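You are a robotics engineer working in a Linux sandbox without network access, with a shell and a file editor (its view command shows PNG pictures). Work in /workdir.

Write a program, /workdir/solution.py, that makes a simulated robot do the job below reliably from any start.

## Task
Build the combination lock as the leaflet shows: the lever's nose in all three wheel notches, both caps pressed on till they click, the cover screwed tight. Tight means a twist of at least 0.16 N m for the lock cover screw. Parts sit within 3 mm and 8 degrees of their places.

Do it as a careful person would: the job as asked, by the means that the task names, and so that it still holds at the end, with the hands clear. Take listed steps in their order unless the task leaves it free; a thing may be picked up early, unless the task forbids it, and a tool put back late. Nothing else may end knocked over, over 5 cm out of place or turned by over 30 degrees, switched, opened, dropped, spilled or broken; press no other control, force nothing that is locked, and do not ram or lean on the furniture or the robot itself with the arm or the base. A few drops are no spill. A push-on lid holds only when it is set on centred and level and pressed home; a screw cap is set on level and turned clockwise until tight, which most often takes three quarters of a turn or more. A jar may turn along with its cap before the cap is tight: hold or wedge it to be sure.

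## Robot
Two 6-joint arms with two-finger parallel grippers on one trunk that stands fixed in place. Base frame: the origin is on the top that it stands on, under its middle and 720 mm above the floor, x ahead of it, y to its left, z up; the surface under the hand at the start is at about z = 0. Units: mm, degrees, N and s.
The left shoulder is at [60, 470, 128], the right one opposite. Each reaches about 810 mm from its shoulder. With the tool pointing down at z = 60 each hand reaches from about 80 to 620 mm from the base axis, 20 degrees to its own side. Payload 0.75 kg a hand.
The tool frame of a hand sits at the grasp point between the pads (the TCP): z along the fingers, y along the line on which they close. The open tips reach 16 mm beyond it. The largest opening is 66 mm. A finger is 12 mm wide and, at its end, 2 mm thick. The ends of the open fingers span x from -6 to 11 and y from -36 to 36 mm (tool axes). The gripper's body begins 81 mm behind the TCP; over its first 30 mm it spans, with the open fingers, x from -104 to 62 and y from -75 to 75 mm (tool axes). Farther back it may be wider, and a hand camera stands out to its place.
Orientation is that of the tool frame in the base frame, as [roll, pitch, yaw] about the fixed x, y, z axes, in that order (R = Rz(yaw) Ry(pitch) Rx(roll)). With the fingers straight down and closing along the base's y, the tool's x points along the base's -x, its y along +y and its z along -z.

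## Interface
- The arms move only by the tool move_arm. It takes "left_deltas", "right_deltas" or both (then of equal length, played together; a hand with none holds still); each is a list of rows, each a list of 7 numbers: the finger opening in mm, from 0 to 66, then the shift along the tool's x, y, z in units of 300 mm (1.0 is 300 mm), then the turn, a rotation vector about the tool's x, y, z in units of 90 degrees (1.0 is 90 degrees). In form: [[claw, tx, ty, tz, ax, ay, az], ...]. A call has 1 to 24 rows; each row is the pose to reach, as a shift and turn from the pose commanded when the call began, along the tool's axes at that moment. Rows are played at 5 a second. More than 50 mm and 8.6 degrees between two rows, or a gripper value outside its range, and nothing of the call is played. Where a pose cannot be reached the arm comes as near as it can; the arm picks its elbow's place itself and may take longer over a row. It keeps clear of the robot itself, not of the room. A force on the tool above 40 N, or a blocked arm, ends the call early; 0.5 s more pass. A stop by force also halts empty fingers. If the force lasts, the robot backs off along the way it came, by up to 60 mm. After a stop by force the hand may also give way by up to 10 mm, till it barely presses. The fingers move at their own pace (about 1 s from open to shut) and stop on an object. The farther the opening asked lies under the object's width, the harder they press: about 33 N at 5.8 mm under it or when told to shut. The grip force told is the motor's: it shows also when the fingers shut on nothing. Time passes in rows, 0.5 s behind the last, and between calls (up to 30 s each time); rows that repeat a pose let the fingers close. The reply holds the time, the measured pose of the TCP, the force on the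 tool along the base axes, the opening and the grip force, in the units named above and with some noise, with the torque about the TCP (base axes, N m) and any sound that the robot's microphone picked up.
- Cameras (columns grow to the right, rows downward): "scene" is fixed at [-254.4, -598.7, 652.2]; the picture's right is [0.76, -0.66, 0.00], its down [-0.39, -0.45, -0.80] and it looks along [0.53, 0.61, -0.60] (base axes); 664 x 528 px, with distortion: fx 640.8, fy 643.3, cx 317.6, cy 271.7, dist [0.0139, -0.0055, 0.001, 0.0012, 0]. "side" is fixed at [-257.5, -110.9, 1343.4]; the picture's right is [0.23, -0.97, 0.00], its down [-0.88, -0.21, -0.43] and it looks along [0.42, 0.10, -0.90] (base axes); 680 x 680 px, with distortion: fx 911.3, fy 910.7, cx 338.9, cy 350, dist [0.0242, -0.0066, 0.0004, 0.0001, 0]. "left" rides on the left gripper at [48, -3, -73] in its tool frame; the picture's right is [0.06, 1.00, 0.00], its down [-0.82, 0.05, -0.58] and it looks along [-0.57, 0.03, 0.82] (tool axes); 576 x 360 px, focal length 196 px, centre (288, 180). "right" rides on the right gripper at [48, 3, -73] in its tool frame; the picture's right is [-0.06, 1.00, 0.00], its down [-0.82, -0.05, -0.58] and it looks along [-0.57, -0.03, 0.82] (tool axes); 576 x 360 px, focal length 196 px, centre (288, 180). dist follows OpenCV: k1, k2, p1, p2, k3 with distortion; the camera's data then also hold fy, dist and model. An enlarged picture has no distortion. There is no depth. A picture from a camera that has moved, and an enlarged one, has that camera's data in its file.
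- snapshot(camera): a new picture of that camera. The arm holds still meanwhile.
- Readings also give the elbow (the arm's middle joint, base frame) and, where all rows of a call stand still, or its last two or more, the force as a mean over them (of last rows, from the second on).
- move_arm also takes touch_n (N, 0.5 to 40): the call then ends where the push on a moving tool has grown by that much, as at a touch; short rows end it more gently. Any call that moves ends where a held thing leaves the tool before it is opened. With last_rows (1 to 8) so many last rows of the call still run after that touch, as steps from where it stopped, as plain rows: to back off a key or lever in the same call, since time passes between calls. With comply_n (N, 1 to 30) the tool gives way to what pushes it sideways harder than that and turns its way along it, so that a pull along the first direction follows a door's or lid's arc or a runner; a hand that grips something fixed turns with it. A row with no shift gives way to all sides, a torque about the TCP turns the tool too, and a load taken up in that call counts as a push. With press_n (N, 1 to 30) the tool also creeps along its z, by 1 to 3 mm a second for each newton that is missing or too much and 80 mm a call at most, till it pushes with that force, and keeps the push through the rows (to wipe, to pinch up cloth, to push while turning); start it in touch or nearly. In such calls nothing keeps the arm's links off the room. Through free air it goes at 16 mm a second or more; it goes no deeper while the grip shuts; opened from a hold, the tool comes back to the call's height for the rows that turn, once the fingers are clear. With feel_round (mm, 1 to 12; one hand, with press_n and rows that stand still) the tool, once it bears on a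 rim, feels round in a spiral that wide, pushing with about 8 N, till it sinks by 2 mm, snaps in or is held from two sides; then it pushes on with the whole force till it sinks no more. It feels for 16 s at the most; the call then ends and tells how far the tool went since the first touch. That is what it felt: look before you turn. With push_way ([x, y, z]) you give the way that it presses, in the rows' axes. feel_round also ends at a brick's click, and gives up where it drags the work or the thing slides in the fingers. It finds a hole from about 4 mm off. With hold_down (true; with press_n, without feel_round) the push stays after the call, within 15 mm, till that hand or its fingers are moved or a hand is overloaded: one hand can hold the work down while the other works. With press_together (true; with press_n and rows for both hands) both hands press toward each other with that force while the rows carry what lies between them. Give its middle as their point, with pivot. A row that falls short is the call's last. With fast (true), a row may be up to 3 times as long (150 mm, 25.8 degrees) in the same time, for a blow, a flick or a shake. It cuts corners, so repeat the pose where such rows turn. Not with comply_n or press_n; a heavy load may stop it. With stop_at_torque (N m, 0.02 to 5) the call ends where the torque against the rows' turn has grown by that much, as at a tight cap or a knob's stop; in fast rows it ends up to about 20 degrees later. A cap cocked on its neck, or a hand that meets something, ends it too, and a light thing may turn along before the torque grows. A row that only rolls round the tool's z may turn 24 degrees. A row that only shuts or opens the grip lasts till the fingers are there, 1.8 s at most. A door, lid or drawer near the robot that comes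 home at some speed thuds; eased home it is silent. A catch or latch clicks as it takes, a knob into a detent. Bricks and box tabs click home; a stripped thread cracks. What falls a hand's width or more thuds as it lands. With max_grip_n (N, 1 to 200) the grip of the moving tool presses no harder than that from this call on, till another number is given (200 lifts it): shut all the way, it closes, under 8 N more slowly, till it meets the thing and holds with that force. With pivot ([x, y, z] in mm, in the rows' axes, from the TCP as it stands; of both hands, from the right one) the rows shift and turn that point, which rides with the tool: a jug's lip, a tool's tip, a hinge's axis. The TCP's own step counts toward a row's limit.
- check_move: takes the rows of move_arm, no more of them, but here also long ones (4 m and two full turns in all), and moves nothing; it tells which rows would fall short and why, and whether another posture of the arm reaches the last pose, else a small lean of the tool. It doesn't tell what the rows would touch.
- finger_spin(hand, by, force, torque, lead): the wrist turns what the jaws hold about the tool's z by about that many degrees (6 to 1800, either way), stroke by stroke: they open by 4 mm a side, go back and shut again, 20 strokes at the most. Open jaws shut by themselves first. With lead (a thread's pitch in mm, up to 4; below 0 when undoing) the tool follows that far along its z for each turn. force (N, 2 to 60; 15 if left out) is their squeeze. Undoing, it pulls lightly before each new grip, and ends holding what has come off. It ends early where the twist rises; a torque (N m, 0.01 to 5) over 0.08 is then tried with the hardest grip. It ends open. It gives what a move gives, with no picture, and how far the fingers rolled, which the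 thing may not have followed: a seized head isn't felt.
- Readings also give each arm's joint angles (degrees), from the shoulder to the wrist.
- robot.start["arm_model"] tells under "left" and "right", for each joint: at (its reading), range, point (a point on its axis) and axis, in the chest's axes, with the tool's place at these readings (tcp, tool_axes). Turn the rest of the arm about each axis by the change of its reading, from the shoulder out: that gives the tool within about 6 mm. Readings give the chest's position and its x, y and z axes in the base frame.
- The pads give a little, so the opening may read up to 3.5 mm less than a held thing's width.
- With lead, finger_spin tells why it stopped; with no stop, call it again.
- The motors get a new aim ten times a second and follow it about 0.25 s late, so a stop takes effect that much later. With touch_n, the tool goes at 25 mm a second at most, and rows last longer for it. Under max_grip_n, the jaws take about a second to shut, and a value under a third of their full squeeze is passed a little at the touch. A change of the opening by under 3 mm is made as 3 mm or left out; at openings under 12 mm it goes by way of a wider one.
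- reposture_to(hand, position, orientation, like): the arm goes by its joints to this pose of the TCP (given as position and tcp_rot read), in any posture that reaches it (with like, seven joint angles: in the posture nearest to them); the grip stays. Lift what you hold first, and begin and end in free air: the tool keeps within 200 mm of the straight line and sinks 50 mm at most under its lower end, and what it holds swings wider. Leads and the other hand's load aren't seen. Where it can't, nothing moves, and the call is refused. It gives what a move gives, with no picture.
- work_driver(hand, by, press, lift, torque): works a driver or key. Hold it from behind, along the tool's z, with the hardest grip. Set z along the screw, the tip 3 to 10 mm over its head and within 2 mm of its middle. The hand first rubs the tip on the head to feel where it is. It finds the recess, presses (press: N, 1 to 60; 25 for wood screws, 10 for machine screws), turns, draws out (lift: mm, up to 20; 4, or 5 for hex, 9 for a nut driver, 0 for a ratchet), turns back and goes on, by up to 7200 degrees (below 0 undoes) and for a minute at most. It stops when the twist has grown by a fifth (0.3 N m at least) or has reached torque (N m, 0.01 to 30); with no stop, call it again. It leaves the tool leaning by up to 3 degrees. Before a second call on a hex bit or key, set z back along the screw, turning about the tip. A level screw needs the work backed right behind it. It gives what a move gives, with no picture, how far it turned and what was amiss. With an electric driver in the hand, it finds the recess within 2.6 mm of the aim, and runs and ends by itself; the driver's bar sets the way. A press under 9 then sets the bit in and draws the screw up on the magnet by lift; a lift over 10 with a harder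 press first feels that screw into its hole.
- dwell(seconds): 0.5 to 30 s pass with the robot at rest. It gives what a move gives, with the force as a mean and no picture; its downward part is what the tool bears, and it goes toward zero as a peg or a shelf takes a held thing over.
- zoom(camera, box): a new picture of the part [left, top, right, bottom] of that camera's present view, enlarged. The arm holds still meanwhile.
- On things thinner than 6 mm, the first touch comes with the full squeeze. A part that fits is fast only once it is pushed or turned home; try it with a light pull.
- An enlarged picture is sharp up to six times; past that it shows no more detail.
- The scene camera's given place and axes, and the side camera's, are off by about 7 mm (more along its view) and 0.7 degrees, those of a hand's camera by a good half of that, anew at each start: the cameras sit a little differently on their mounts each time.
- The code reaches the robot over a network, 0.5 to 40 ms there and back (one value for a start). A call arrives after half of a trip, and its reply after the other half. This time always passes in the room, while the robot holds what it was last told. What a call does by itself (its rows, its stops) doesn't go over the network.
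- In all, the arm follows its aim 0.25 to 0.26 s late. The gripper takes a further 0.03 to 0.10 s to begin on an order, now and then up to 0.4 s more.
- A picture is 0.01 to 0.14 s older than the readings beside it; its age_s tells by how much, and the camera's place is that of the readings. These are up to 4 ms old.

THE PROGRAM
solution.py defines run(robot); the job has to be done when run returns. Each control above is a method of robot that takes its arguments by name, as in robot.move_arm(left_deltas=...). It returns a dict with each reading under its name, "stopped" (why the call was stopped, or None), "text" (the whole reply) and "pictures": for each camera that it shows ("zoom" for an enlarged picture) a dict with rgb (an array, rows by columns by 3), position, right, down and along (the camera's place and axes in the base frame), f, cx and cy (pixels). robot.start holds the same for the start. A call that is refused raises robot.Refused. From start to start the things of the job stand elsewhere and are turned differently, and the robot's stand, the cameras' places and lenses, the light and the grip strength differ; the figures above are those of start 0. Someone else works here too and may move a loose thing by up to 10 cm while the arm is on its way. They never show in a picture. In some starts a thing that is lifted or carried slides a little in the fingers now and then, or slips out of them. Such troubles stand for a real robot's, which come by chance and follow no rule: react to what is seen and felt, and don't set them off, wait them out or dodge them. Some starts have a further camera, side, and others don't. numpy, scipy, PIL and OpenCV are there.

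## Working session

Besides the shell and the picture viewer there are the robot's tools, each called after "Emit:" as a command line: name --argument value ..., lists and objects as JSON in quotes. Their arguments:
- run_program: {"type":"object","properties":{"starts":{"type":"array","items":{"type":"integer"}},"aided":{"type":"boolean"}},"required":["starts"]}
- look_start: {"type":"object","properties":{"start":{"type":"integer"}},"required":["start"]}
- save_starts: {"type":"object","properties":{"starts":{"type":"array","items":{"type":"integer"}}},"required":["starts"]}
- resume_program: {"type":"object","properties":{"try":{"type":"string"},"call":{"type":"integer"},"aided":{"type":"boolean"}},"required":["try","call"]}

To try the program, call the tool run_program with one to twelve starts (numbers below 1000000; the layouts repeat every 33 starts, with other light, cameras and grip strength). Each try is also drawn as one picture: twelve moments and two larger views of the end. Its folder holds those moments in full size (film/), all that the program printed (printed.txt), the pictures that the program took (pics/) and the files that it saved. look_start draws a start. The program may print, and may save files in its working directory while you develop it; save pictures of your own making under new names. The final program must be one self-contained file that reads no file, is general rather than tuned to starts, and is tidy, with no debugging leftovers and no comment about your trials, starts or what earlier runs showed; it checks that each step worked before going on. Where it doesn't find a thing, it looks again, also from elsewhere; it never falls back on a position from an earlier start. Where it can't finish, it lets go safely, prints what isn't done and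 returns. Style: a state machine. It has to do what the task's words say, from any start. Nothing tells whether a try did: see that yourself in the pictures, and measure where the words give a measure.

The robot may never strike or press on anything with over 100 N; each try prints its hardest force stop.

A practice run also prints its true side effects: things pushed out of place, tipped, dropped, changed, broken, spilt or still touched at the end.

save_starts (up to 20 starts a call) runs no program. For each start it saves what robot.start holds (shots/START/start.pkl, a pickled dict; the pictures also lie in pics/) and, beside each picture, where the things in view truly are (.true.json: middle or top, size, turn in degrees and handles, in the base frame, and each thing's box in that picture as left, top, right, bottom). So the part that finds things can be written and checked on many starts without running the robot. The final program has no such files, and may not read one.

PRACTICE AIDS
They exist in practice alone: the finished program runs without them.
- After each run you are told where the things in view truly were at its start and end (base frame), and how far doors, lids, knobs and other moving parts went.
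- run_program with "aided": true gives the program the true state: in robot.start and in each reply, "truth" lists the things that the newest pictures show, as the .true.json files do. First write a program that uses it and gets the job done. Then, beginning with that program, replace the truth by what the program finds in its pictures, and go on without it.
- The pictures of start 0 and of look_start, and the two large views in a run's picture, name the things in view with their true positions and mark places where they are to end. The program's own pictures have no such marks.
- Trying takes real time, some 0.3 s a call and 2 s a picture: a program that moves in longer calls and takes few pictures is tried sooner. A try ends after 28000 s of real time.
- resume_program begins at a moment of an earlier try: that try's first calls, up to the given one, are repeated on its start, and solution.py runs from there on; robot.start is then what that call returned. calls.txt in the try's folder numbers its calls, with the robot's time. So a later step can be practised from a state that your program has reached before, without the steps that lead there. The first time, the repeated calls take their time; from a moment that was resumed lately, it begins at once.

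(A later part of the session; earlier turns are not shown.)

```bash
cd /workdir
for s in 23 24 25 26 27 28 29 30 31 32; do echo "## $s"; grep -E "TROUBLE|>> |CLOSER|PECK|WATCHDOG|Traceback" runs/031_start$s/notes.txt | grep -v "torque grew" | cut -c1-200; grep -c "TIGHTEN" runs/031_start$s/notes.txt; tail -1 runs/031_start$s/notes.txt | cut -c1-150; done
```

```text
## 23
[280]   >> move_arm heard: snap
[357]   >> move_arm heard: snap
[386]   >> move_arm left hand out of reach, approached as far as the arm can: row 1 (row 1: the arm would meet the robot's body; short by 8.0 mm and 0.0 degrees)
[386] TROUBLE grasp Trouble('the arm met something on its way down')
[486]   >> move_arm left hand out of reach, approached as far as the arm can: row 5 (row 5: the arm would meet the robot's body; short by 5.0 mm and 1.0 degrees)
[486] TROUBLE grasp Trouble('the arm met something on its way down')
[659] CLOSER screw 1 [190. -10.] 3 0.57 [188.65 -11.6   15.13 -23.07  73.49  29.53]
[685] CLOSER screw 1 [ 99. -61.] 3 0.57 [102.03 -58.16   5.   -21.47  73.83  27.48]
[793] CLOSER screw 2 [100. -60.] 3 0.56 [103.43 -57.62   4.92 -20.26  74.07  25.93]
[937]   >> move_arm stopped in row 5 (right hand): the held thing left the tool; the commanded pose is now the measured one
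[937] TROUBLE set_down Trouble('the arm met something on its way down')
3
[1037] == finish screwdriver call 1037 t 2053.5 real 3305 cpu 257
## 24
[216] CLOSER spacer 3 [424. 321.] 3 0.72 [419.94 322.73  17.75   0.    -0.01   0.  ]
[272]   PECK [ 0.32 -1.26]
[280]   >> move_arm heard: snap
[319] CLOSER lever [120. -95.] 3 0.0 False
[326] CLOSER lever [122. -94.] 3 0.0 False
[326] TROUBLE look_closer Trouble('the lever is not to be seen')
[478]   >> move_arm heard: snap
[714]   >> move_arm stopped in row 16 (left hand): the held thing left the tool; the commanded pose is now the measured one
[729]   >> move_arm stopped in row 13 (left hand): the held thing left the tool; the commanded pose is now the measured one
[743]   >> move_arm stopped in row 9 (left hand): the held thing left the tool; the commanded pose is now the measured one
2
[818] == finish screwdriver call 818 t 1625.1 real 2569 cpu 225
## 25
[199]   PECK [-0.67 -1.11]
[272]   PECK [-1.11 -0.67]
[279]   PECK [1.12 0.67]
[287]   >> move_arm heard: snap
[350] CLOSER lever cap [133. -29.] 3 0.0 False
[357] CLOSER lever cap [133. -30.] 3 0.0 False
[357] TROUBLE look_closer Trouble('the lever cap is not to be seen')
[465]   >> move_arm heard: snap
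3
[763] == finish screwdriver call 763 t 1464.1 real 2347 cpu 196
## 26
[142]   >> move_arm stopped in row 5 (left hand): the held thing left the tool; the commanded pose is now the measured one
[142] TROUBLE grasp Trouble('the arm was stopped while rising')
[249]   >> move_arm stopped in row 5 (left hand): the held thing left the tool; the commanded pose is now the measured one
[249] TROUBLE align Trouble('the arm was stopped on its way')
[370]   >> move_arm stopped in row 24 (left hand): the held thing left the tool; the commanded pose is now the measured one
[370] TROUBLE align Trouble('the arm was stopped on its way')
[490] CLOSER steel wheel [149.  31.] 3 0.74 [148.95  31.09  -0.44   0.01  -0.02  60.59]
[490] TROUBLE plan Trouble('no grip leads the steel wheel to its place')
[495] WATCHDOG
0
[495] WATCHDOG
## 27
[178]   PECK [ 0.67 -1.11]
[183]   PECK [-0.67  1.12]
[229]   PECK [ 0.66 -1.12]
[237]   PECK [-0.66  1.12]
[282]   >> move_arm heard: snap
[349]   >> move_arm heard: snap
[506]   >> move_arm stopped in row 15 (right hand): the held thing left the tool; the commanded pose is now the measured one
2
[654] == finish screwdriver call 654 t 1193.2 real 2106 cpu 167
## 28
[131]   PECK [ 0.35 -1.25]
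[213] CLOSER spacer 3 [444. 379.] 3 0.72 [440.59 380.36  17.91  -0.     0.     0.  ]
[273]   >> move_arm heard: snap
[337]   PECK [-0.01  1.3 ]
[343]   PECK [ 0.01 -1.3 ]
[351]   PECK [1.3  0.01]
[357]   PECK [-1.3  -0.01]
[365]   PECK [0. 0.]
[371]   PECK [-0.02  2.6 ]
[379]   PECK [ 0.02 -2.6 ]
[387]   PECK [1.79 1.51]
[395]   PECK [-1.78 -1.52]
[451]   PECK [ 0.66 -1.12]
[456]   PECK [-0.66  1.12]
[461]   PECK [-1.12 -0.66]
[466]   PECK [1.12 0.66]
[474]   PECK [0. 0.]
[481]   PECK [ 1.31 -2.24]
[489]   PECK [-1.32  2.24]
[494]   >> move_arm heard: snap
[506] CLOSER spring [ 202. -245.] 3 0.33 [ 211.57 -243.08   14.16  145.54  -23.38  -85.41]
[512] CLOSER spring [ 199. -242.] 3 0.3 [ 211.37 -243.09   13.83  147.    -23.15  -83.69]
[519] CLOSER spring [ 396. -310.] 3 0.0 False
[525] CLOSER spring [ 332. -268.] 3 0.25 [ 346.87 -279.48    7.31  -56.81   33.8    53.61]
[525] TROUBLE look_closer Trouble('the spring is not to be seen')
[543]   >> move_arm the left upper arm leant on something, up to 23 N | stops so far: 1 | stopped in row 6 (left hand): the arm was blocked; the commanded pose is now the measured one
[543] TROUBLE survey Trouble('the arm was stopped during the survey')
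[544]   >> move_arm stops so far: 1
[545]   >> reposture_to stops so far: 1
[546]   >> move_arm stops so far: 1
[547]   >> move_arm stops so far: 1
[548]   >> reposture_to stops so far: 1
[549]   >> reposture_to stops so far: 1
[550]   >> move_arm stops so far: 1
[552]   >> move_arm stops so far: 1
[554]   >> move_arm stops so far: 1
[556]   >> move_arm stops so far: 1
[558]   >> move_arm stops so far: 1
[560]   >> move_arm stops so far: 1
[562]   >> move_arm stops so far: 1
[564]   >> move_arm stops so far: 1
[566]   >> move_arm stops so far: 1
[568]   >> move_arm stops so far: 1
[569]   >> move_arm stops so far: 1
[571]   >> move_arm stops so far: 1
[573]   >> move_arm stops so far: 1
[575]   >> move_arm stops so far: 1
[577]   >> move_arm stops so far: 1
[579]   >> move_arm stops so far: 1
[581]   >> move_arm stops so far: 1
[583]   >> move_arm stops so far: 1
[585]   >> move_arm stops so far: 1
[587]   >> move_arm stops so far: 1
[589]   >> move_arm stops so far: 1
[591]   >> move_arm stops so far: 1
[593]   >> move_arm stops so far: 1
[595]   >> move_arm stops so far: 1
[596]   >> move_arm stops so far: 1
[598]   >> move_arm stops so far: 1
[600]   >> move_arm stops so far: 1
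[601]   >> reposture_to stops so far: 1
[602]   >> move_arm stops so far: 1
[604]   >> move_arm stops so far: 1
[606]   >> move_arm stops so far: 1
[608]   >> move_arm stops so far: 1
[610]   >> move_arm stops so far: 1
[612]   >> move_arm stops so far: 1
[614]   >> move_arm stops so far: 1
[616]   >> move_arm stops so far: 1
[618]   >> move_arm stops so far: 1
[619]   >> move_arm stops so far: 1
[621]   >> move_arm stops so far: 1
[623]   >> move_arm stops so far: 1
[625]   >> move_arm stops so far: 1
[627]   >> move_arm stops so far: 1
[628]   >> move_arm stops so far: 1
[630]   >> move_arm stops so far: 1
[632]   >> move_arm stops so far: 1
[634]   >> move_arm stops so far: 1
[636]   >> move_arm stops so far: 1
[638]   >> move_arm stops so far: 1
[640]   >> move_arm stops so far: 1
[641]   >> move_arm stops so far: 1
[643]   >> move_arm stops so far: 1
[645]   >> move_arm stops so far: 1
[646] CLOSER spring [281.  22.] 3 0.4 [ 292.78   24.9    46.63  100.84   13.86 -145.29]
[647]   >> move_arm stops so far: 1
[648]   >> move_arm stops so far: 1
[649]   >> move_arm stops so far: 1
[651]   >> move_arm stops so far: 1
[653]   >> move_arm stops so far: 1
[654] CLOSER spring [ 198. -240.] 3 0.28 [ 203.83 -230.2    14.94  137.03   14.36  -96.48]
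[655]   >> move_arm stops so far: 1
[657]   >> move_arm stops so far: 1
[659]   >> move_arm stops so far: 1
[660] CLOSER spring [ 203. -249.] 3 0.31 [ 210.74 -246.87   15.1   156.36   -0.1   -89.05]
[661]   >> move_arm stops so far: 1
[662]   >> move_arm stops so far: 1
[664]   >> move_arm stops so far: 1
[666]   >> move_arm stops so far: 1
[667]   >> move_arm stops so far: 1
[668] CLOSER spring [287.  26.] 3 0.66 [ 290.55   34.45   40.49   97.85    0.96 -150.9 ]
[669]   >> move_arm stops so far: 1
[671]   >> move_arm stops so far: 1
[673]   >> move_arm stops so far: 1
[674]   >> move_arm stops so far: 1
[675] CLOSER spring [276.   8.] 3 0.35 [ 279.22    5.08   40.19 -103.45  -47.3   117.61]
[676]   >> move_arm stops so far: 1
[677]   >> move_arm stops so far: 1
[679]   >> move_arm stops so far: 1
[681]   >> move_arm stops so far: 1
[682]   >> move_arm stops so far: 1
[683] CLOSER spring [278.  -9.] 3 0.29 [277.98   0.82  55.57 128.13 -36.91 -88.79]
[684]   >> move_arm stops so far: 1
[686]   >> move_arm stops so far: 1
[688]   >> move_arm stops so far: 1
[689] CLOSER spring [ 484. -106.] 3 0.2 [ 470.14 -110.98    4.51  -20.05  106.06  -10.44]
[689] TROUBLE look_closer Trouble('the spring is not to be seen')
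[690]   >> move_arm stops so far: 1
[691]   >> reposture_to stops so far: 1
[692]   >> move_arm stops so far: 1
[693]   >> reposture_to stops so far: 1
[694]   >> move_arm stops so far: 1
[695]   >> move_arm stops so far: 1
[696]   >> reposture_to stops so far: 1
[697]   >> move_arm stops so far: 1
[699]   >> move_arm stops so far: 1
[701]   >> move_arm stops so far: 1
[703]   >> move_arm stops so far: 1
[705]   >> move_arm stops so far: 1
[707]   >> move_arm stops so far: 1
[709]   >> move_arm stops so far: 1
[711]   >> move_arm stops so far: 1
[713]   >> move_arm stops so far: 1
[715]   >> move_arm stops so far: 1
[717]   >> move_arm stops so far: 1
[719]   >> move_arm stops so far: 1
[721]   >> move_arm stops so far: 1
[723]   >> move_arm stops so far: 1
[725]   >> move_arm stops so far: 1
[727]   >> move_arm stops so far: 1
[729]   >> move_arm stops so far: 1
[730]   >> move_arm stops so far: 1
[732]   >> move_arm stops so far: 1
[734]   >> move_arm stops so far: 1
[736]   >> move_arm stops so far: 1
[738]   >> move_arm stops so far: 1
[739]   >> move_arm stops so far: 1
[741]   >> move_arm stops so far: 1
[743]   >> move_arm stops so far: 1
[745]   >> move_arm stops so far: 1
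[747]   >> move_arm stops so far: 1
[748]   >> reposture_to stops so far: 1
[749]   >> move_arm stops so far: 1
[751]   >> move_arm stops so far: 1
[753]   >> move_arm stops so far: 1
[754]   >> move_arm stops so far: 1
[756]   >> move_arm stops so far: 1
[758]   >> move_arm stops so far: 1
[760]   >> move_arm stops so far: 1
[762]   >> move_arm stops so far: 1
[764]   >> move_arm stops so far: 1
[766]   >> move_arm stops so far: 1
[768]   >> move_arm stops so far: 1
[769]   >> move_arm stops so far: 1
[771]   >> move_arm stops so far: 1
[773]   >> move_arm stops so far: 1
[775]   >> move_arm stops so far: 1
[777]   >> move_arm stops so far: 1
[779]   >> move_arm stops so far: 1
[781]   >> move_arm stops so far: 1
[783]   >> move_arm stops so far: 1
[785]   >> move_arm stops so far: 1
[787]   >> move_arm stops so far: 1
[788]   >> move_arm stops so far: 1
[789]   >> move_arm stops so far: 1
[791]   >> move_arm stops so far: 1
[793]   >> move_arm stops so far: 1
[794] CLOSER spring [281.  30.] 3 0.43 [283.47  23.8   39.1  -71.1   68.12  71.07]
[795]   >> move_arm stops so far: 1
[796]   >> move_arm stops so far: 1
[797]   >> move_arm stops so far: 1
[799]   >> move_arm stops so far: 1
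[801]   >> move_arm stops so far: 1
[802] CLOSER spring [ 198. -241.] 3 0.31 [ 211.63 -244.1    14.93 -146.04  -23.37   86.26]
[803]   >> move_arm stops so far: 1
[805]   >> move_arm stops so far: 1
[807]   >> move_arm stops so far: 1
[808]   >> move_arm stops so far: 1
[809] CLOSER spring [ 396. -311.] 3 0.28 [ 394.66 -306.54   -1.21    0.      0.     -0.  ]
[810]   >> move_arm stops so far: 1
[812]   >> move_arm stops so far: 1
[814]   >> move_arm stops so far: 1
[815]   >> move_arm stops so far: 1
[816] CLOSER spring [284. -80.] 3 0.3 [276.65 -79.33   0.62 -60.52  37.08  55.7 ]
[817]   >> move_arm stops so far: 1
[819]   >> move_arm stops so far: 1
[821]   >> move_arm stops so far: 1
[822] CLOSER spring [ 205. -250.] 3 0.31 [ 211.41 -246.97   14.73  145.94  -22.78  -85.11]
[823]   >> move_arm stops so far: 1
[824]   >> move_arm stops so far: 1
[826]   >> move_arm stops so far: 1
[828]   >> move_arm stops so far: 1
[829]   >> move_arm stops so far: 1
[830] CLOSER spring [291.  29.] 3 0.0 False
[831]   >> move_arm stops so far: 1
[832]   >> move_arm stops so far: 1
[834]   >> move_arm stops so far: 1
[836]   >> move_arm stops so far: 1
[837]   >> move_arm stops so far: 1
[838] CLOSER spring [278. -11.] 3 0.27 [263.89  -0.62  50.55 -22.09  66.98 -28.67]
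[839]   >> move_arm stops so far: 1
[841]   >> move_arm stops so far: 1
[842]   >> move_arm stops so far: 1
[844]   >> move_arm stops so far: 1
[845]   >> move_arm stops so far: 1
[846]   >> move_arm stops so far: 1
[847] CLOSER spring [501. -55.] 3 0.0 False
[847] TROUBLE look_closer Trouble('the spring is not to be seen')
[848]   >> move_arm stops so far: 1
[849]   >> reposture_to stops so far: 1
[850]   >> move_arm stops so far: 1
[851]   >> reposture_to stops so far: 1
[852]   >> move_arm stops so far: 1
[853]   >> move_arm stops so far: 1
[853] WATCHDOG
0
[853] WATCHDOG
## 29
[270]   >> move_arm heard: snap
[349]   >> move_arm heard: snap
[473]   >> move_arm stopped in row 15 (left hand): the held thing left the tool; the commanded pose is now the measured one
2
[609] == finish screwdriver call 609 t 1119.8 real 1927 cpu 132
## 30
[210] CLOSER spacer 3 [365. 283.] 3 0.71 [361.79 285.52  17.79  -0.    -0.01  -0.  ]
[282]   >> move_arm heard: snap
[375]   >> move_arm heard: snap
[393] CLOSER spring [100. -10.] 3 0.0 False
[401] CLOSER spring [ 99. -13.] 3 0.0 False
[401] TROUBLE look_closer Trouble('the spring is not to be seen')
[709]   >> move_arm stopped in row 16 (left hand): the held thing left the tool; the commanded pose is now the measured one
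3
[806] == finish screwdriver call 806 t 1588.5 real 2347 cpu 209
## 31
[260] CLOSER post cap [132.  20.] 3 0.0 False
[260] TROUBLE look_closer Trouble('the post cap is not to be seen')
[370]   >> move_arm heard: snap
[448]   PECK [-1.13 -0.64]
[455]   >> move_arm heard: snap
[562]   PECK [-1.3  0. ]
[571]   PECK [ 1.3  -0.01]
[579]   PECK [0.01 1.3 ]
[626]   >> move_arm stopped in row 15 (right hand): the held thing left the tool; the commanded pose is now the measured one
[684]   >> move_arm stopped in row 16 (left hand): the held thing left the tool; the commanded pose is now the measured one
[719]   >> move_arm stopped in row 6 (left hand): the held thing left the tool; the commanded pose is now the measured one
2
[791] == finish screwdriver call 791 t 1504.2 real 2230 cpu 203
## 32
[254]   >> move_arm heard: snap
[270] CLOSER bolt [ 484. -308.] 3 0.57 [ 480.51 -309.45    0.07   -0.01   -0.03   10.25]
[341]   >> move_arm heard: snap
[508] CLOSER screw 2 [ 382. -163.] 3 0.18 [ 384.48 -166.31   14.27  110.69    0.24 -141.7 ]
[515] CLOSER screw 2 [ 493. -309.] 3 0.0 False
[521] CLOSER screw 2 [ 358. -274.] 3 0.18 [ 356.77 -269.76    4.45  -58.9    58.83   75.4 ]
[521] TROUBLE look_closer Trouble('the screw 2 is not to be seen')
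2
[758] == finish screwdriver call 758 t 1475.7 real 2381 cpu 225
```

View /workdir/runs/031_start26/film.png

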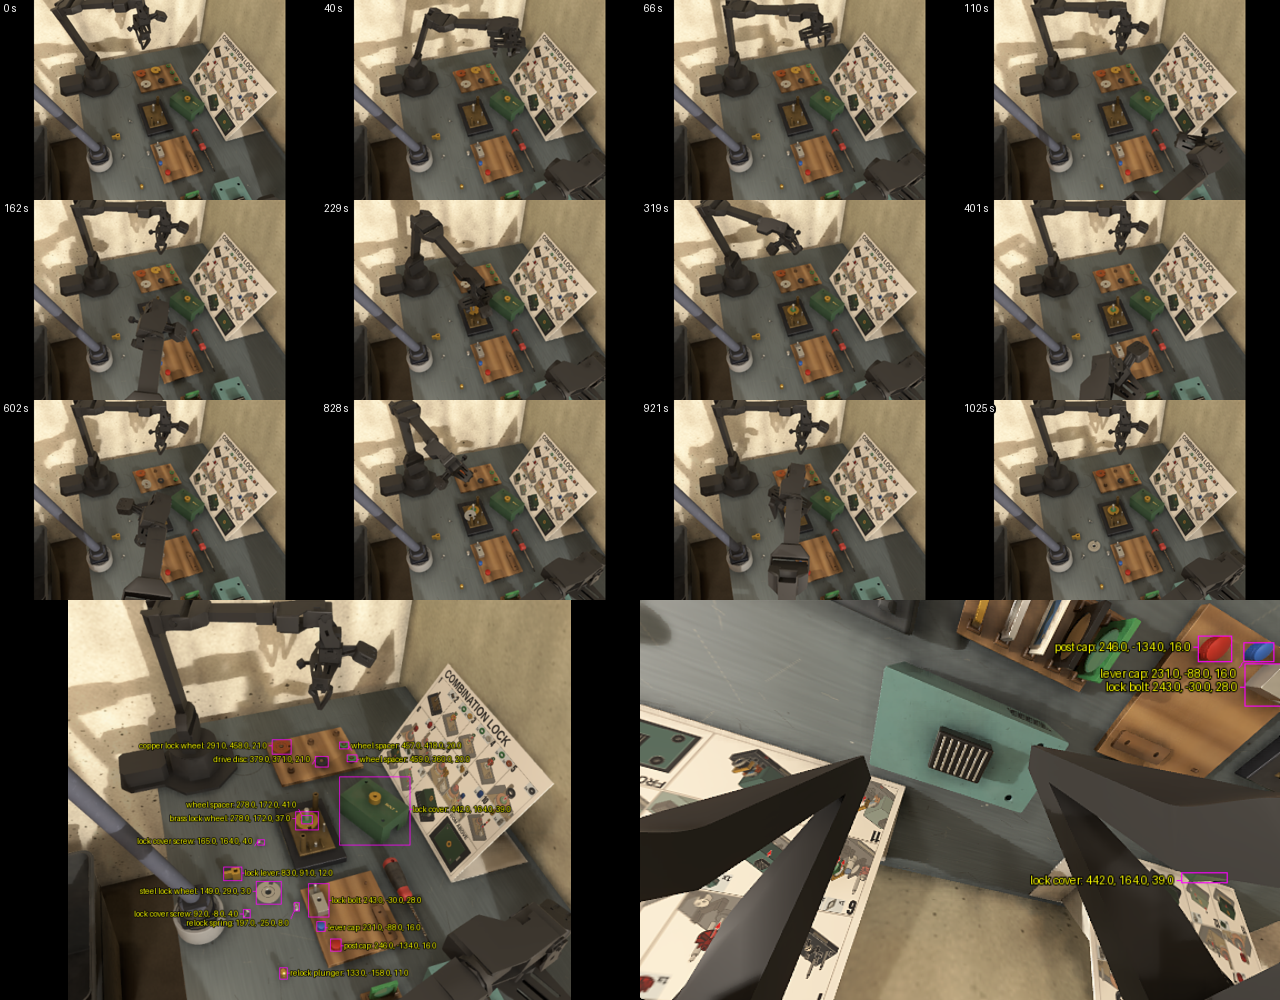

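```bash
cd /workdir && grep -vE "  fit |  land|RSS" runs/031_start26/notes.txt | cut -c1-210 | head -120
```

```text
[0] == survey  call 0 t 0.0 real 0 cpu 1
[95] CAL 0.3181094166184828 [array([ 1.42,  0.14,  0.23, -3.49, -0.96,  1.27]), array([-1.85,  0.13, -0.1 ,  4.87,  1.15, -1.39])] [array([-0.09,  0.45,  0.17,  0.31, -0.34, -0.  ]), array([ 0.09, -0.44,  0.43,
[95] FOUND lock base [(282, 154, 0.73, 0.53)] [278.6  174.01  -0.8    0.02  -0.01 -90.21]
[95] FOUND board [(306, -74, 0.75, 0.5)] [298.88 -75.18  -0.6    0.03   0.03   1.09]
[95] FOUND tray [(378, 412, 0.67, 0.68)] [372.56 417.07  -0.33   0.06   0.     1.62]
[95] FOUND cover [(426, 160, 0.69, 0.58)] [442.03 165.24   0.28   0.09   0.01 -64.2 ]
[95] FOUND brass wheel [(379, 465, 0.69, 0.66)] [379.75 462.09  18.12   0.05   0.03 -53.56]
[95] FOUND steel wheel [(297, 371, 0.47, 0.67)] [ 297.25  369.72   18.04   -0.      0.04 -147.92]
[95] FOUND copper wheel [(294, 463, 0.7, 0.57)] [294.88 459.66  17.97   0.02   0.01 -18.55]
[95] FOUND drive disc [(381, 374, 0.73, 0.59)] [382.2  372.13  17.87   0.02   0.    -0.  ]
[95] FOUND screwdriver [(246, -132, 0.8, 0.12), (424, -64, 0.73, 0.56)] [ 427.38 -175.09    6.34  -67.77   66.68   71.35]
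[95] FOUND spacer 1 [(460, 479, 0.67, 0.68)] [459.31 477.56  17.98  -0.01   0.    -0.  ]
[95] FOUND spacer 2 [(461, 421, 0.65, 0.67)] [460.93 419.66  17.94  -0.01   0.    -0.  ]
[95] FOUND spacer 3 [(463, 363, 0.6, 0.74)] [462.56 361.53  18.01  -0.     0.     0.  ]
[95] FOUND bolt [(246, -31, 0.54, 0.49), (332, -186, 0.14, 0.15), (195, -25, 0.14, 0.16), (369, 79, 0.13, 0.17), (406, -49, 0.12, 0.22), (359, 258, 0.12, 0.14), (240, -89, 0.12, 0.03), (225, -103, 0.11, 0.03), 
[95] FOUND post cap [(246, -132, 0.82, 0.5), (473, 493, 0.14, 0.0), (132, -155, 0.09, 0.0), (82, 108, 0.09, 0.0), (233, 10, 0.07, 0.0), (406, 491, 0.07, 0.0), (224, -64, 0.06, 0.0), (454, 451, 0.06, 0.0), (478,
[95] FOUND lever [(86, 94, 0.84, 0.5)] [ 91.96  93.65  -0.49   0.05  -0.01 175.37]
[95] FOUND lever cap [(230, -86, 0.87, 0.51)] [229.85 -85.49  10.01  -0.    -0.    -0.  ]
[95] FOUND plunger [(132, -156, 0.8, 0.55)] [ 132.25 -154.94   -0.18   -0.02    0.02   -0.  ]
[95] FOUND spring [(248, -40, 0.31, 0.0), (96, -4, 0.31, 0.24), (161, 168, 0.3, 0.26), (195, -26, 0.29, 0.59)] [196.15 -22.08  -0.13  -0.03  -0.01   0.  ]
[95] FOUND screw 1 [(96, -4, 0.33, 0.28), (161, 168, 0.33, 0.37), (248, -39, 0.28, 0.0), (226, -103, 0.2, 0.15), (229, -96, 0.16, 0.31), (591, -73, 0.15, 0.13), (524, -262, 0.13, 0.0), (526, -35, 0.13, 0.17), (
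[95] FOUND screw 2 [(96, -4, 0.33, 0.28), (248, -39, 0.28, 0.0), (226, -103, 0.2, 0.15), (229, -96, 0.16, 0.31), (591, -73, 0.15, 0.13), (524, -262, 0.13, 0.0), (526, -35, 0.13, 0.17), (244, -156, 0.1, 0.0), (2
[95] == choose  call 95 t 172.3 real 613 cpu 115
[95] == plan brass wheel call 95 t 172.3 real 613 cpu 115
[95] PLAN brass wheel left 3.4 final tilts [10, 10] [  6.  11. 118.  -7.  60. -34.] [ 56.  17. 103.  -4.  68. -23.] pt [ 3.07 -0.   10.76]
[95] == approach brass wheel call 95 t 172.3 real 613 cpu 115
[98] AT brass wheel 0.77 167
[98] == grasp brass wheel call 98 t 206.6 real 634 cpu 115
[100]   grip 53.1 26.9 miss [-0.04  0.   -0.13]
[101] == align brass wheel call 101 t 211.8 real 639 cpu 115
[105]   HELD [ 1.09  0.12  0.16  0.    0.17 -0.12] [0.75, 0.67, 0.36]
[105] == enter brass wheel call 105 t 216.7 real 646 cpu 116
[108]   push 37.3 0 [-0.22  0.26 -0.34] [1.8, -1.0, 2.5] 53.1
[108] == insert brass wheel call 108 t 222.5 real 652 cpu 116
[109]   push 29.0 0 [ 0.04 -0.12  0.17] [0.4, -1.5, 2.2] 53.1
[110]   push 21.0 0 [-0.31  0.01 -1.02] [0.1, 0.1, 2.1] 53.1
[111]   push 13.0 0 [-0.25  0.01 -1.1 ] [-0.5, 0.7, 0.9] 53.1
[112]   push 5.0 0 [-0.32 -0.08 -0.09] [0.2, -0.7, 1.8] 53.1
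[113]   push 1.0 0 [-0.15 -0.18  1.21] [1.6, -3.0, 9.2] 53.1
[115] == inspect brass wheel call 115 t 231.6 real 663 cpu 116
[117] SEATED brass wheel [ 0.13  0.32  0.26 -0.11 -0.06 -0.53] [0.83, 0.83, 0.83]
[117] TURN [-0.11 -0.06 -0.53] height 0.3 True
[117] == choose brass wheel call 117 t 231.6 real 665 cpu 117
[117] == plan spacer 1 call 117 t 231.6 real 665 cpu 117
[117] PLAN spacer 1 left 3.4 final tilts [10, 10] [-1. 25. 95.  0. 70. -1.] [ 56.  17. 102.  -3.  70. -18.] pt [ 3.15  0.   10.77]
[117] == approach spacer 1 call 117 t 231.6 real 665 cpu 117
[120] AT spacer 1 0.73 121
[120] == grasp spacer 1 call 120 t 239.4 real 672 cpu 117
[122]   grip 23.8 26.4 miss [-0.76  0.   -0.37]
[123] == align spacer 1 call 123 t 244.7 real 678 cpu 117
[127]   HELD [ 0.06  0.09  0.33 -0.01  0.91 -0.03] [0.59, 0.55, 0.45]
[127] == enter spacer 1 call 127 t 250.6 real 684 cpu 118
[129]   push 32.3 0 [ 0.09 -0.36  0.02] [0.1, 0.7, 3.3] 23.8
[129] == insert spacer 1 call 129 t 254.2 real 688 cpu 118
[130]   push 24.3 0 [-0.16 -0.24 -0.36] [0.7, -1.5, 3.1] 23.8
[131]   push 16.3 0 [-0.01 -0.1   0.23] [0.3, -0.5, 3.3] 23.8
[132]   push 7.5 0 [-0.16  0.    0.07] [1.1, -0.3, 3.3] 23.8
[134] == inspect spacer 1 call 134 t 260.8 real 696 cpu 118
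[136] SEATED spacer 1 [-0.26 -0.35  0.86  0.26 -0.85 -0.  ] [0.73, 0.72, 0.67]
[136] TURN [ 0.26 -0.85 -0.  ] height 0.9 False
[136] == choose spacer 1 call 136 t 260.8 real 698 cpu 118
[136] == plan steel wheel call 136 t 260.8 real 698 cpu 118
[136] PLAN steel wheel left 3.5 final tilts [10, 10] [ 22.   3. 129.   1.  58.   3.] [ 47.  11. 111.  12.  59.  81.] pt [ 3.07  0.   10.76]
[136] == approach steel wheel call 136 t 260.8 real 698 cpu 118
[139] AT steel wheel 0.8 165
[139] == grasp steel wheel call 139 t 267.3 real 703 cpu 119
[141]   grip 53.1 27.1 miss [-0.51  0.    0.46]
[142]   >> move_arm stopped in row 5 (left hand): the held thing left the tool; the commanded pose is now the measured one
[142] TROUBLE grasp Trouble('the arm was stopped while rising')
[142] == put_back steel wheel call 142 t 273.4 real 710 cpu 119
[143] == clear steel wheel call 143 t 274.4 real 710 cpu 119
[150] == survey steel wheel call 150 t 283.4 real 717 cpu 119
[241] CAL 0.30002184928718656 [array([ 1.42,  0.4 ,  0.1 , -3.49, -0.95,  1.31]), array([-1.85,  0.05,  0.07,  4.95,  0.96, -1.43])] [array([-0.08,  0.65,  0.57,  0.19, -0.4 , -0.  ]), array([ 0.09, -0.64,  0.5
[241] FOUND screw 1 [(95, -2, 0.41, 0.33), (161, 168, 0.29, 0.34), (305, 16, 0.16, 0.0), (219, -22, 0.15, 0.04), (219, -104, 0.14, 0.09), (458, 474, 0.14, 0.0), (316, 55, 0.14, 0.0), (223, -144, 0.12, 0.01), (8
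[241] FOUND screw 2 [(95, -2, 0.41, 0.33), (305, 16, 0.16, 0.0), (219, -22, 0.15, 0.04), (219, -104, 0.14, 0.09), (458, 474, 0.14, 0.0), (316, 55, 0.14, 0.0), (223, -144, 0.12, 0.01), (88, -10, 0.12, 0.33), (30
[241] == choose steel wheel call 241 t 445.0 real 909 cpu 164
[241] == plan steel wheel call 241 t 445.0 real 909 cpu 164
[241] PLAN steel wheel left 3.5 final tilts [10, 10] [ 31.  -6. 140. -13.  44. -98.] [ 56.  17. 103.  -4.  70. -23.] pt [ 3.07 -0.   10.76]
[241] == approach steel wheel call 241 t 445.0 real 910 cpu 164
[245] AT steel wheel 0.82 167
[245] == grasp steel wheel call 245 t 483.0 real 936 cpu 164
[247]   grip 53.1 26.8 miss [-0.27  0.    0.01]
[248] == align steel wheel call 248 t 488.2 real 942 cpu 164
[249]   >> move_arm stopped in row 5 (left hand): the held thing left the tool; the commanded pose is now the measured one
[249] TROUBLE align Trouble('the arm was stopped on its way')
[249] == put_back steel wheel call 249 t 490.2 real 943 cpu 164
[250] == clear steel wheel call 250 t 491.1 real 944 cpu 164
[257] == survey steel wheel call 257 t 502.2 real 952 cpu 164
[349] CAL 0.3190841177983585 [array([ 1.48,  0.21,  0.14, -3.49, -1.  ,  1.57]), array([-1.91, -0.19,  0.01,  5.  ,  1.17, -1.63])] [array([-0.08,  0.69,  0.69,  0.26, -0.26, -0.  ]), array([ 0.09, -0.68, -0.01
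[349] FOUND steel wheel [(299, 367, 0.41, 0.64)] [ 298.42  366.05   22.11  -16.01   31.84 -145.28]
[349] FOUND screw 1 [(161, 168, 0.33, 0.32), (95, -4, 0.32, 0.32), (378, 459, 0.14, 0.01), (457, 474, 0.14, 0.0), (87, -10, 0.12, 0.32), (170, 162, 0.11, 0.32), (95, -8, 0.11, 0.32), (524, -266, 0.09, 0.0), (28
[349] FOUND screw 2 [(95, -4, 0.32, 0.32), (378, 459, 0.14, 0.01), (457, 474, 0.14, 0.0), (87, -10, 0.12, 0.32), (95, -8, 0.11, 0.32), (524, -266, 0.09, 0.0), (286, 15, 0.09, 0.18), (343, 18, 0.08, 0.04), (253,
[349] == choose steel wheel call 349 t 671.9 real 1155 cpu 205
[349] == plan steel wheel call 349 t 671.9 real 1155 cpu 205
[349] PLAN steel wheel left 13.3 [160.   80.    1.5] tilts [27, 0] [ 30.  13. 117.  -8.  75.   5.] [ 76.  20. 105.   0.  55. -74.] pt [ 3.5  0.  16.4]
[349] == approach steel wheel call 349 t 671.9 real 1158 cpu 207
[352] AT steel wheel 0.74 170
[352] == grasp steel wheel call 352 t 706.1 real 1184 cpu 207
[354]   grip 53.1 27.4 miss [-0.31  0.   -1.41]
[355] == set_down steel wheel call 355 t 712.0 real 1191 cpu 207
[362] DOWN steel wheel 0.76
[362] == choose steel wheel call 362 t 725.4 real 1207 cpu 207
[362] == plan steel wheel call 362 t 725.4 real 1207 cpu 207
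[362] PLAN steel wheel left 6.8 final tilts [0, 0] [ 75.  20. 106.   0.  54. 104.] [ 54.  10. 111.   0.  59. -97.] pt [ 3.5  0.  16.4]
[362] == approach steel wheel call 362 t 725.4 real 1210 cpu 210
[366] AT steel wheel 0.8 171
[366] == grasp steel wheel call 366 t 739.0 real 1221 cpu 210
[368]   grip 53.1 26.7 miss [-1.06  0.    0.67]
[369] == align steel wheel call 369 t 744.1 real 1227 cpu 210
[370]   >> move_arm stopped in row 24 (left hand): the held thing left the tool; the commanded pose is now the measured one
[370] TROUBLE align Trouble('the arm was stopped on its way')
[370] == put_back steel wheel call 370 t 750.1 real 1234 cpu 210
[371] == clear steel wheel call 371 t 751.1 real 1235 cpu 210
[378] == survey steel wheel call 378 t 761.3 real 1242 cpu 210
[471] CAL 0.2786298734666177 [array([ 1.46,  0.39,  0.13, -3.54, -1.02,  1.45]), array([-1.88, -0.09,  0.05,  4.96,  0.97, -1.41])] [array([-0.07,  0.75,  1.45,  0.27, -0.28, -0.  ]), array([ 0.09, -0.73,  0.82
[471] FOUND steel wheel [(336, -183, 0.13, 0.0), (292, -350, 0.12, 0.21), (275, -93, 0.09, 0.0), (374, 80, 0.08, 0.0), (291, 0, 0.05, 0.0), (547, -411, 0.05, 0.14), (365, 254, 0.05, 0.0), (336, 306, 0.05, 0.0),
[471] FOUND screw 1 [(161, 167, 0.25, 0.25), (592, -84, 0.22, 0.0), (458, 474, 0.15, 0.01), (96, -5, 0.14, 0.35), (588, -81, 0.14, 0.0), (378, 460, 0.13, 0.01), (280, -159, 0.1, 0.01), (247, 52, 0.09, 0.0), (35
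[471] FOUND screw 2 [(161, 167, 0.25, 0.25), (592, -84, 0.22, 0.0), (458, 474, 0.15, 0.01), (588, -81, 0.14, 0.0), (378, 460, 0.13, 0.01), (280, -159, 0.1, 0.01), (247, 52, 0.09, 0.0), (358, -83, 0.08, 0.02), (
[471] FOUND steel wheel [(254, 146, 0.48, 0.63)] [256.4  147.21  35.95  14.64  -6.58 -35.25]
[471] == choose steel wheel call 471 t 934.1 real 1430 cpu 260
```

```bash
cd /workdir && sed -n 50,191p src/50_parts.py
```

```text
WHEEL = notched(Shape(1.5).lathe((27, 0), (27, 5), gap=9.6).ring(14.2, 5).ring(6.45, 5))
NOTCH = notched(Shape(0.7))
NOTCH.solids = WHEEL.solids
TRAY = Shape(6.0).box((-113.6, 113.6), (-85, 85), (0, 9.6))
BOARD = Shape(5.0).box((-82, 82), (-90, 90), (0, 9.8)).box((45, 71), (-90, 0), (9.8, 16), 1)
BOARD.lathe((2.5, 9.8), (2.5, 18), at=(57.3, 60))
PEG = Shape(5.0).lathe((10, 0), (10, 18)).lathe((5, 18), (5, 25))
NEIGHBOURS = Shape(200.0).box((490, 1200), (-70, 600), (0, 125))     # the next kit, some of it grey like the bench
LEAFLET = Shape(200.0)
for slab in range(10):
    LEAFLET.box((16 * slab - 8, 300), (-232, 232), (0, 26 * (slab + 1)))
POST_CAP, LEVER_CAP = cap_shape(10.5, 6.5), cap_shape(8.0, 4.0)
SPACER = Shape(1.0).lathe((12.4, 0), (12.4, 4)).ring(7.0, 4)
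DISC = Shape(1.2).lathe((17.6, 0), (17.6, 5.5), (17, 6)).ring(6.6, 6)
SPRING = Shape(0.8).lathe((6.05, 0), (6.05, 16)).ring(3.6, 16).ring(3.6, 0)
PLUNGER = Shape(0.8).lathe((6.8, 0), (6.8, 18.7), (4, 21.8)).ring(6.8, 11.2).ring(3.5, 0)
SCREW = Shape(0.6).lathe((2, -12), (3, -10.5), (3, 0)).lathe((5.5, 0), (5.5, 3), (4.3, 4.1))


def grips(point, width, depths, turns=(0, 180), tilts=range(-180, 180, 5), across=(PAD_MIDDLE,), skews=(0,)):
    """Tool poses that pinch a part at `point`, the tips `depths` beyond it; with their widths and costs."""
    turn, tilt, skew, depth, x = grid(turns, tilts, skews, depths, across)
    poses = shift(*point) @ rot(Z, turn) @ rot(Y, tilt) @ DOWN @ rot(Z, skew) @ shift(-x, 0, depth - FINGER_TIP)
    costs = 0.25 * (max(depths) - depth) + 0.1 * abs(x - PAD_MIDDLE) + 2 * (skew != 0)
    return poses, np.full(len(poses), width), costs


def end_grips(point, length, tilts):
    """Grips from the top to the bottom of a part, for moving it while it lies on its side."""
    poses, widths, costs = grips((0, 0, 0), length, (3,), tilts=tilts)
    return shift(*point) @ rot(X, 90) @ poses, widths, costs + 2


def round_grips(shape, height, depths):
    return [grips((0, 0, height), shape.breadth, depths, (0,)), end_grips(shape.middle, 2 * shape.middle[Z], (0,))]


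class Kind:
    """A kind of part: its shape, the turns that leave it the same, how it can lie and be held."""

    def __init__(self, shape, holds=(), rests=(0,), round_=True, reversible=False, topples=()):
        self.shape, self.round = shape, round_
        self.topples = [self.grounded(rot(Y, turn)) for turn in topples]    # let go like this, it falls on its side
        if holds:
            self.grips, self.widths, self.costs = (np.concatenate(column) for column in zip(*holds))
        self.spins = rot(Z, np.arange(0.0, 360, 15 if round_ else 360))
        if reversible:
            self.spins = np.vstack([self.spins, shape.flip @ self.spins])
        self.rests = [self.grounded(turn if np.ndim(turn) else rot(Y, turn)) for turn in rests]

    def grounded(self, turn):
        """The pose with this turn whose middle is over the origin and that touches the plane z = 0."""
        centred = shift(*-apply(turn, self.shape.middle)) @ turn
        return shift(z=-apply(centred, self.shape.corners)[:, Z].min()) @ centred

    def attitudes(self, step, more=()):
        """Its rests, turned about the vertical in steps."""
        return [rot(Z, turn) @ rest for rest in (*self.rests, *more)
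                for turn in np.arange(0, 360, 360 if self.round and abs(rest[Z, Z]) > 0.999 else step)]

    def leans(self, pose):
        """Whether it lies otherwise than it would on a level floor."""
        return angle_between((np.array(self.rests)[:, None] @ self.spins)[..., Z, :3], pose[Z, :3]).min() > 5


RIM_TURNS = [turn for turn in range(0, 360, 10) if 25 < (turn + 90) % 180 < 155]
wheel = Kind(WHEEL, [grips((0, 0, 2.5), 54, (7.5, 4.5, 1.9), RIM_TURNS, (-20, -10, 0, 10, 20))], round_=False)
spacer = Kind(SPACER, [grips((0, 0, 2), 24.8, (7, 4, 1.5), (0,), (-20, -10, 0, 10, 20))], reversible=True)
disc = Kind(DISC, [grips((0, 0, 3), 35.2, (7.5, 4.5, 2.4), (0,), (-20, -10, 0, 10, 20))])
post_cap = Kind(POST_CAP, round_grips(POST_CAP, 6.5, (4.5, 2.5)), (0, 90, 180))
lever_cap = Kind(LEVER_CAP, round_grips(LEVER_CAP, 6.5, (4.5, 2.5)), (0, 90, 180))
spring = Kind(SPRING, round_grips(SPRING, 9, (6.5, 4, 2)), (0, 90), reversible=True)
plunger = Kind(PLUNGER, round_grips(PLUNGER, 11, (7, 4, 2)), (0, 90, 180))
screw = Kind(SCREW, [grips((0, 0, 1.5), 11, (3.5, 2.5), (0,), across=(2, PAD_MIDDLE, 5.5)),
                     grips((0, 0, 1), 11.5, (3, 2), (0,), (*range(-106, -40, 15), *range(46, 110, 15)), skews=(-25, 25)),
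                     grips((0, 0, -4), 15.5, (2.4, 1.6), (0,), (-76, 76), (0.5, PAD_MIDDLE, 7.2), (-65, 65, 90)),
                     grips((0, 0, -6), 6, (1.5,), (0,), (-150, -135, 135, 150, 180))], (76, 180), topples=(105, 118))
bolt = Kind(BOLT, [*(grips((x, 0, 12), 24, (4,)) for x in (0, 10, 16, 22)),
                   grips((-0.2, 0, 13), 57.5, (3,), (90, 270), range(-130, 131, 5)),
                   end_grips((10, 0, 8.75), 17.5, range(0, 360, 15))],
            (0, rot(X, 90), rot(X, -90), 90, 199), round_=False)
lever = Kind(LEVER, [grips((0, 0, 13), 17.8, (7, 3)), grips((8.5, 0, 11.5), 35, (3,), (90, 270)),
                     end_grips((0, 0, 11.5), 23, range(0, 360, 15))],
             (0, rot(X, 90), -90), round_=False, reversible=True)
cover = Kind(COVER, [grips((0, 0, 70), 28.2, (6,), range(0, 360, 15), (-10, 0, 10))], round_=False)
driver = Kind(DRIVER, [grips((0, 0, 112), 27, (9, 6), (0,), (-116, -104, 104, 116))], (87,))
AXIAL_GRIP, HANDLE_WIDTH = shift(z=141) @ DOWN @ shift(x=-1), 32.0
base, tray, board = (Kind(shape, round_=False) for shape in (BASE, TRAY, BOARD))

# Colours as logarithms of red over green, blue over green and green, all relative to the bench top.
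BRASS, STEEL, COPPER, BRONZE = (0.29, -0.8, 0.4), (0.08, -0.02, 1.0), (0.69, -0.57, -0.2), (0.24, -0.42, -0.25)
RED, BLUE, LIME, GREEN = (1.1, -0.15, -0.4), (-0.35, 0.54, 0.05), (-0.52, -0.54, 0.2), (-0.2, -0.26, -0.04)
BLACK, WOOD = (0.07, 0.02, -0.64), (0.34, -0.4, 0.2)


@dataclass(eq=False)
class Part:
    name: str
    kind: Kind
    colour: tuple
    seat: np.ndarray = None     # its place in the lock's frame
    mouth: float = 0.0          # the height at which it first meets what it goes onto
    drop: float = 0.0           # how far above the seat it may be let go
    pose: np.ndarray = None
    leads: list = field(default_factory=list)   # spots where it may lie
    fitted: bool = False

    @property
    def shape(self):
        return self.kind.shape

    @property
    def middle(self):
        return apply(self.pose, self.shape.middle)

    @property
    def target(self):
        return shift(z=self.drop) @ self.seat

    @property
    def entry(self):
        return self.mouth - self.seat[Z, 3]


def leaflet():
    """The parts in the order in which they go in."""
    parts = []
    for level, (metal, colour) in enumerate((('brass', BRASS), ('steel', STEEL), ('copper', COPPER))):
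        parts += [Part(f'{metal} wheel', wheel, colour, shift(z=34 + 9 * level), 76.3, 3),
                  Part(f'spacer {level + 1}', spacer, LIME, shift(z=39 + 9 * level), 76.3, 8)]
    return parts + [
        Part('drive disc', disc, BLACK, shift(z=61), 76.3, 3),
        Part('post cap', post_cap, RED, shift(z=68.5), 76.3),
        Part('bolt', bolt, STEEL, shift(*BOLT_PIN, 30), 41.2),
        Part('lever', lever, BRASS, shift(*LEVER_PIN, 35) @ rot(Z, 180), 65.5),
        Part('lever cap', lever_cap, BLUE, shift(*LEVER_PIN, 57.7), 65.5),
        Part('spring', spring, STEEL, shift(*THIN_PIN, 29), 55.3, 10),
        Part('plunger', plunger, BRASS, shift(*THIN_PIN, 45), 55.3),
        Part('cover', cover, GREEN, shift(22, 0, 23), 82),
        *[Part(f'screw {k + 1}', screw, STEEL, shift(*place, 85), 97, 6) for k, place in enumerate(PILLARS)]]
```

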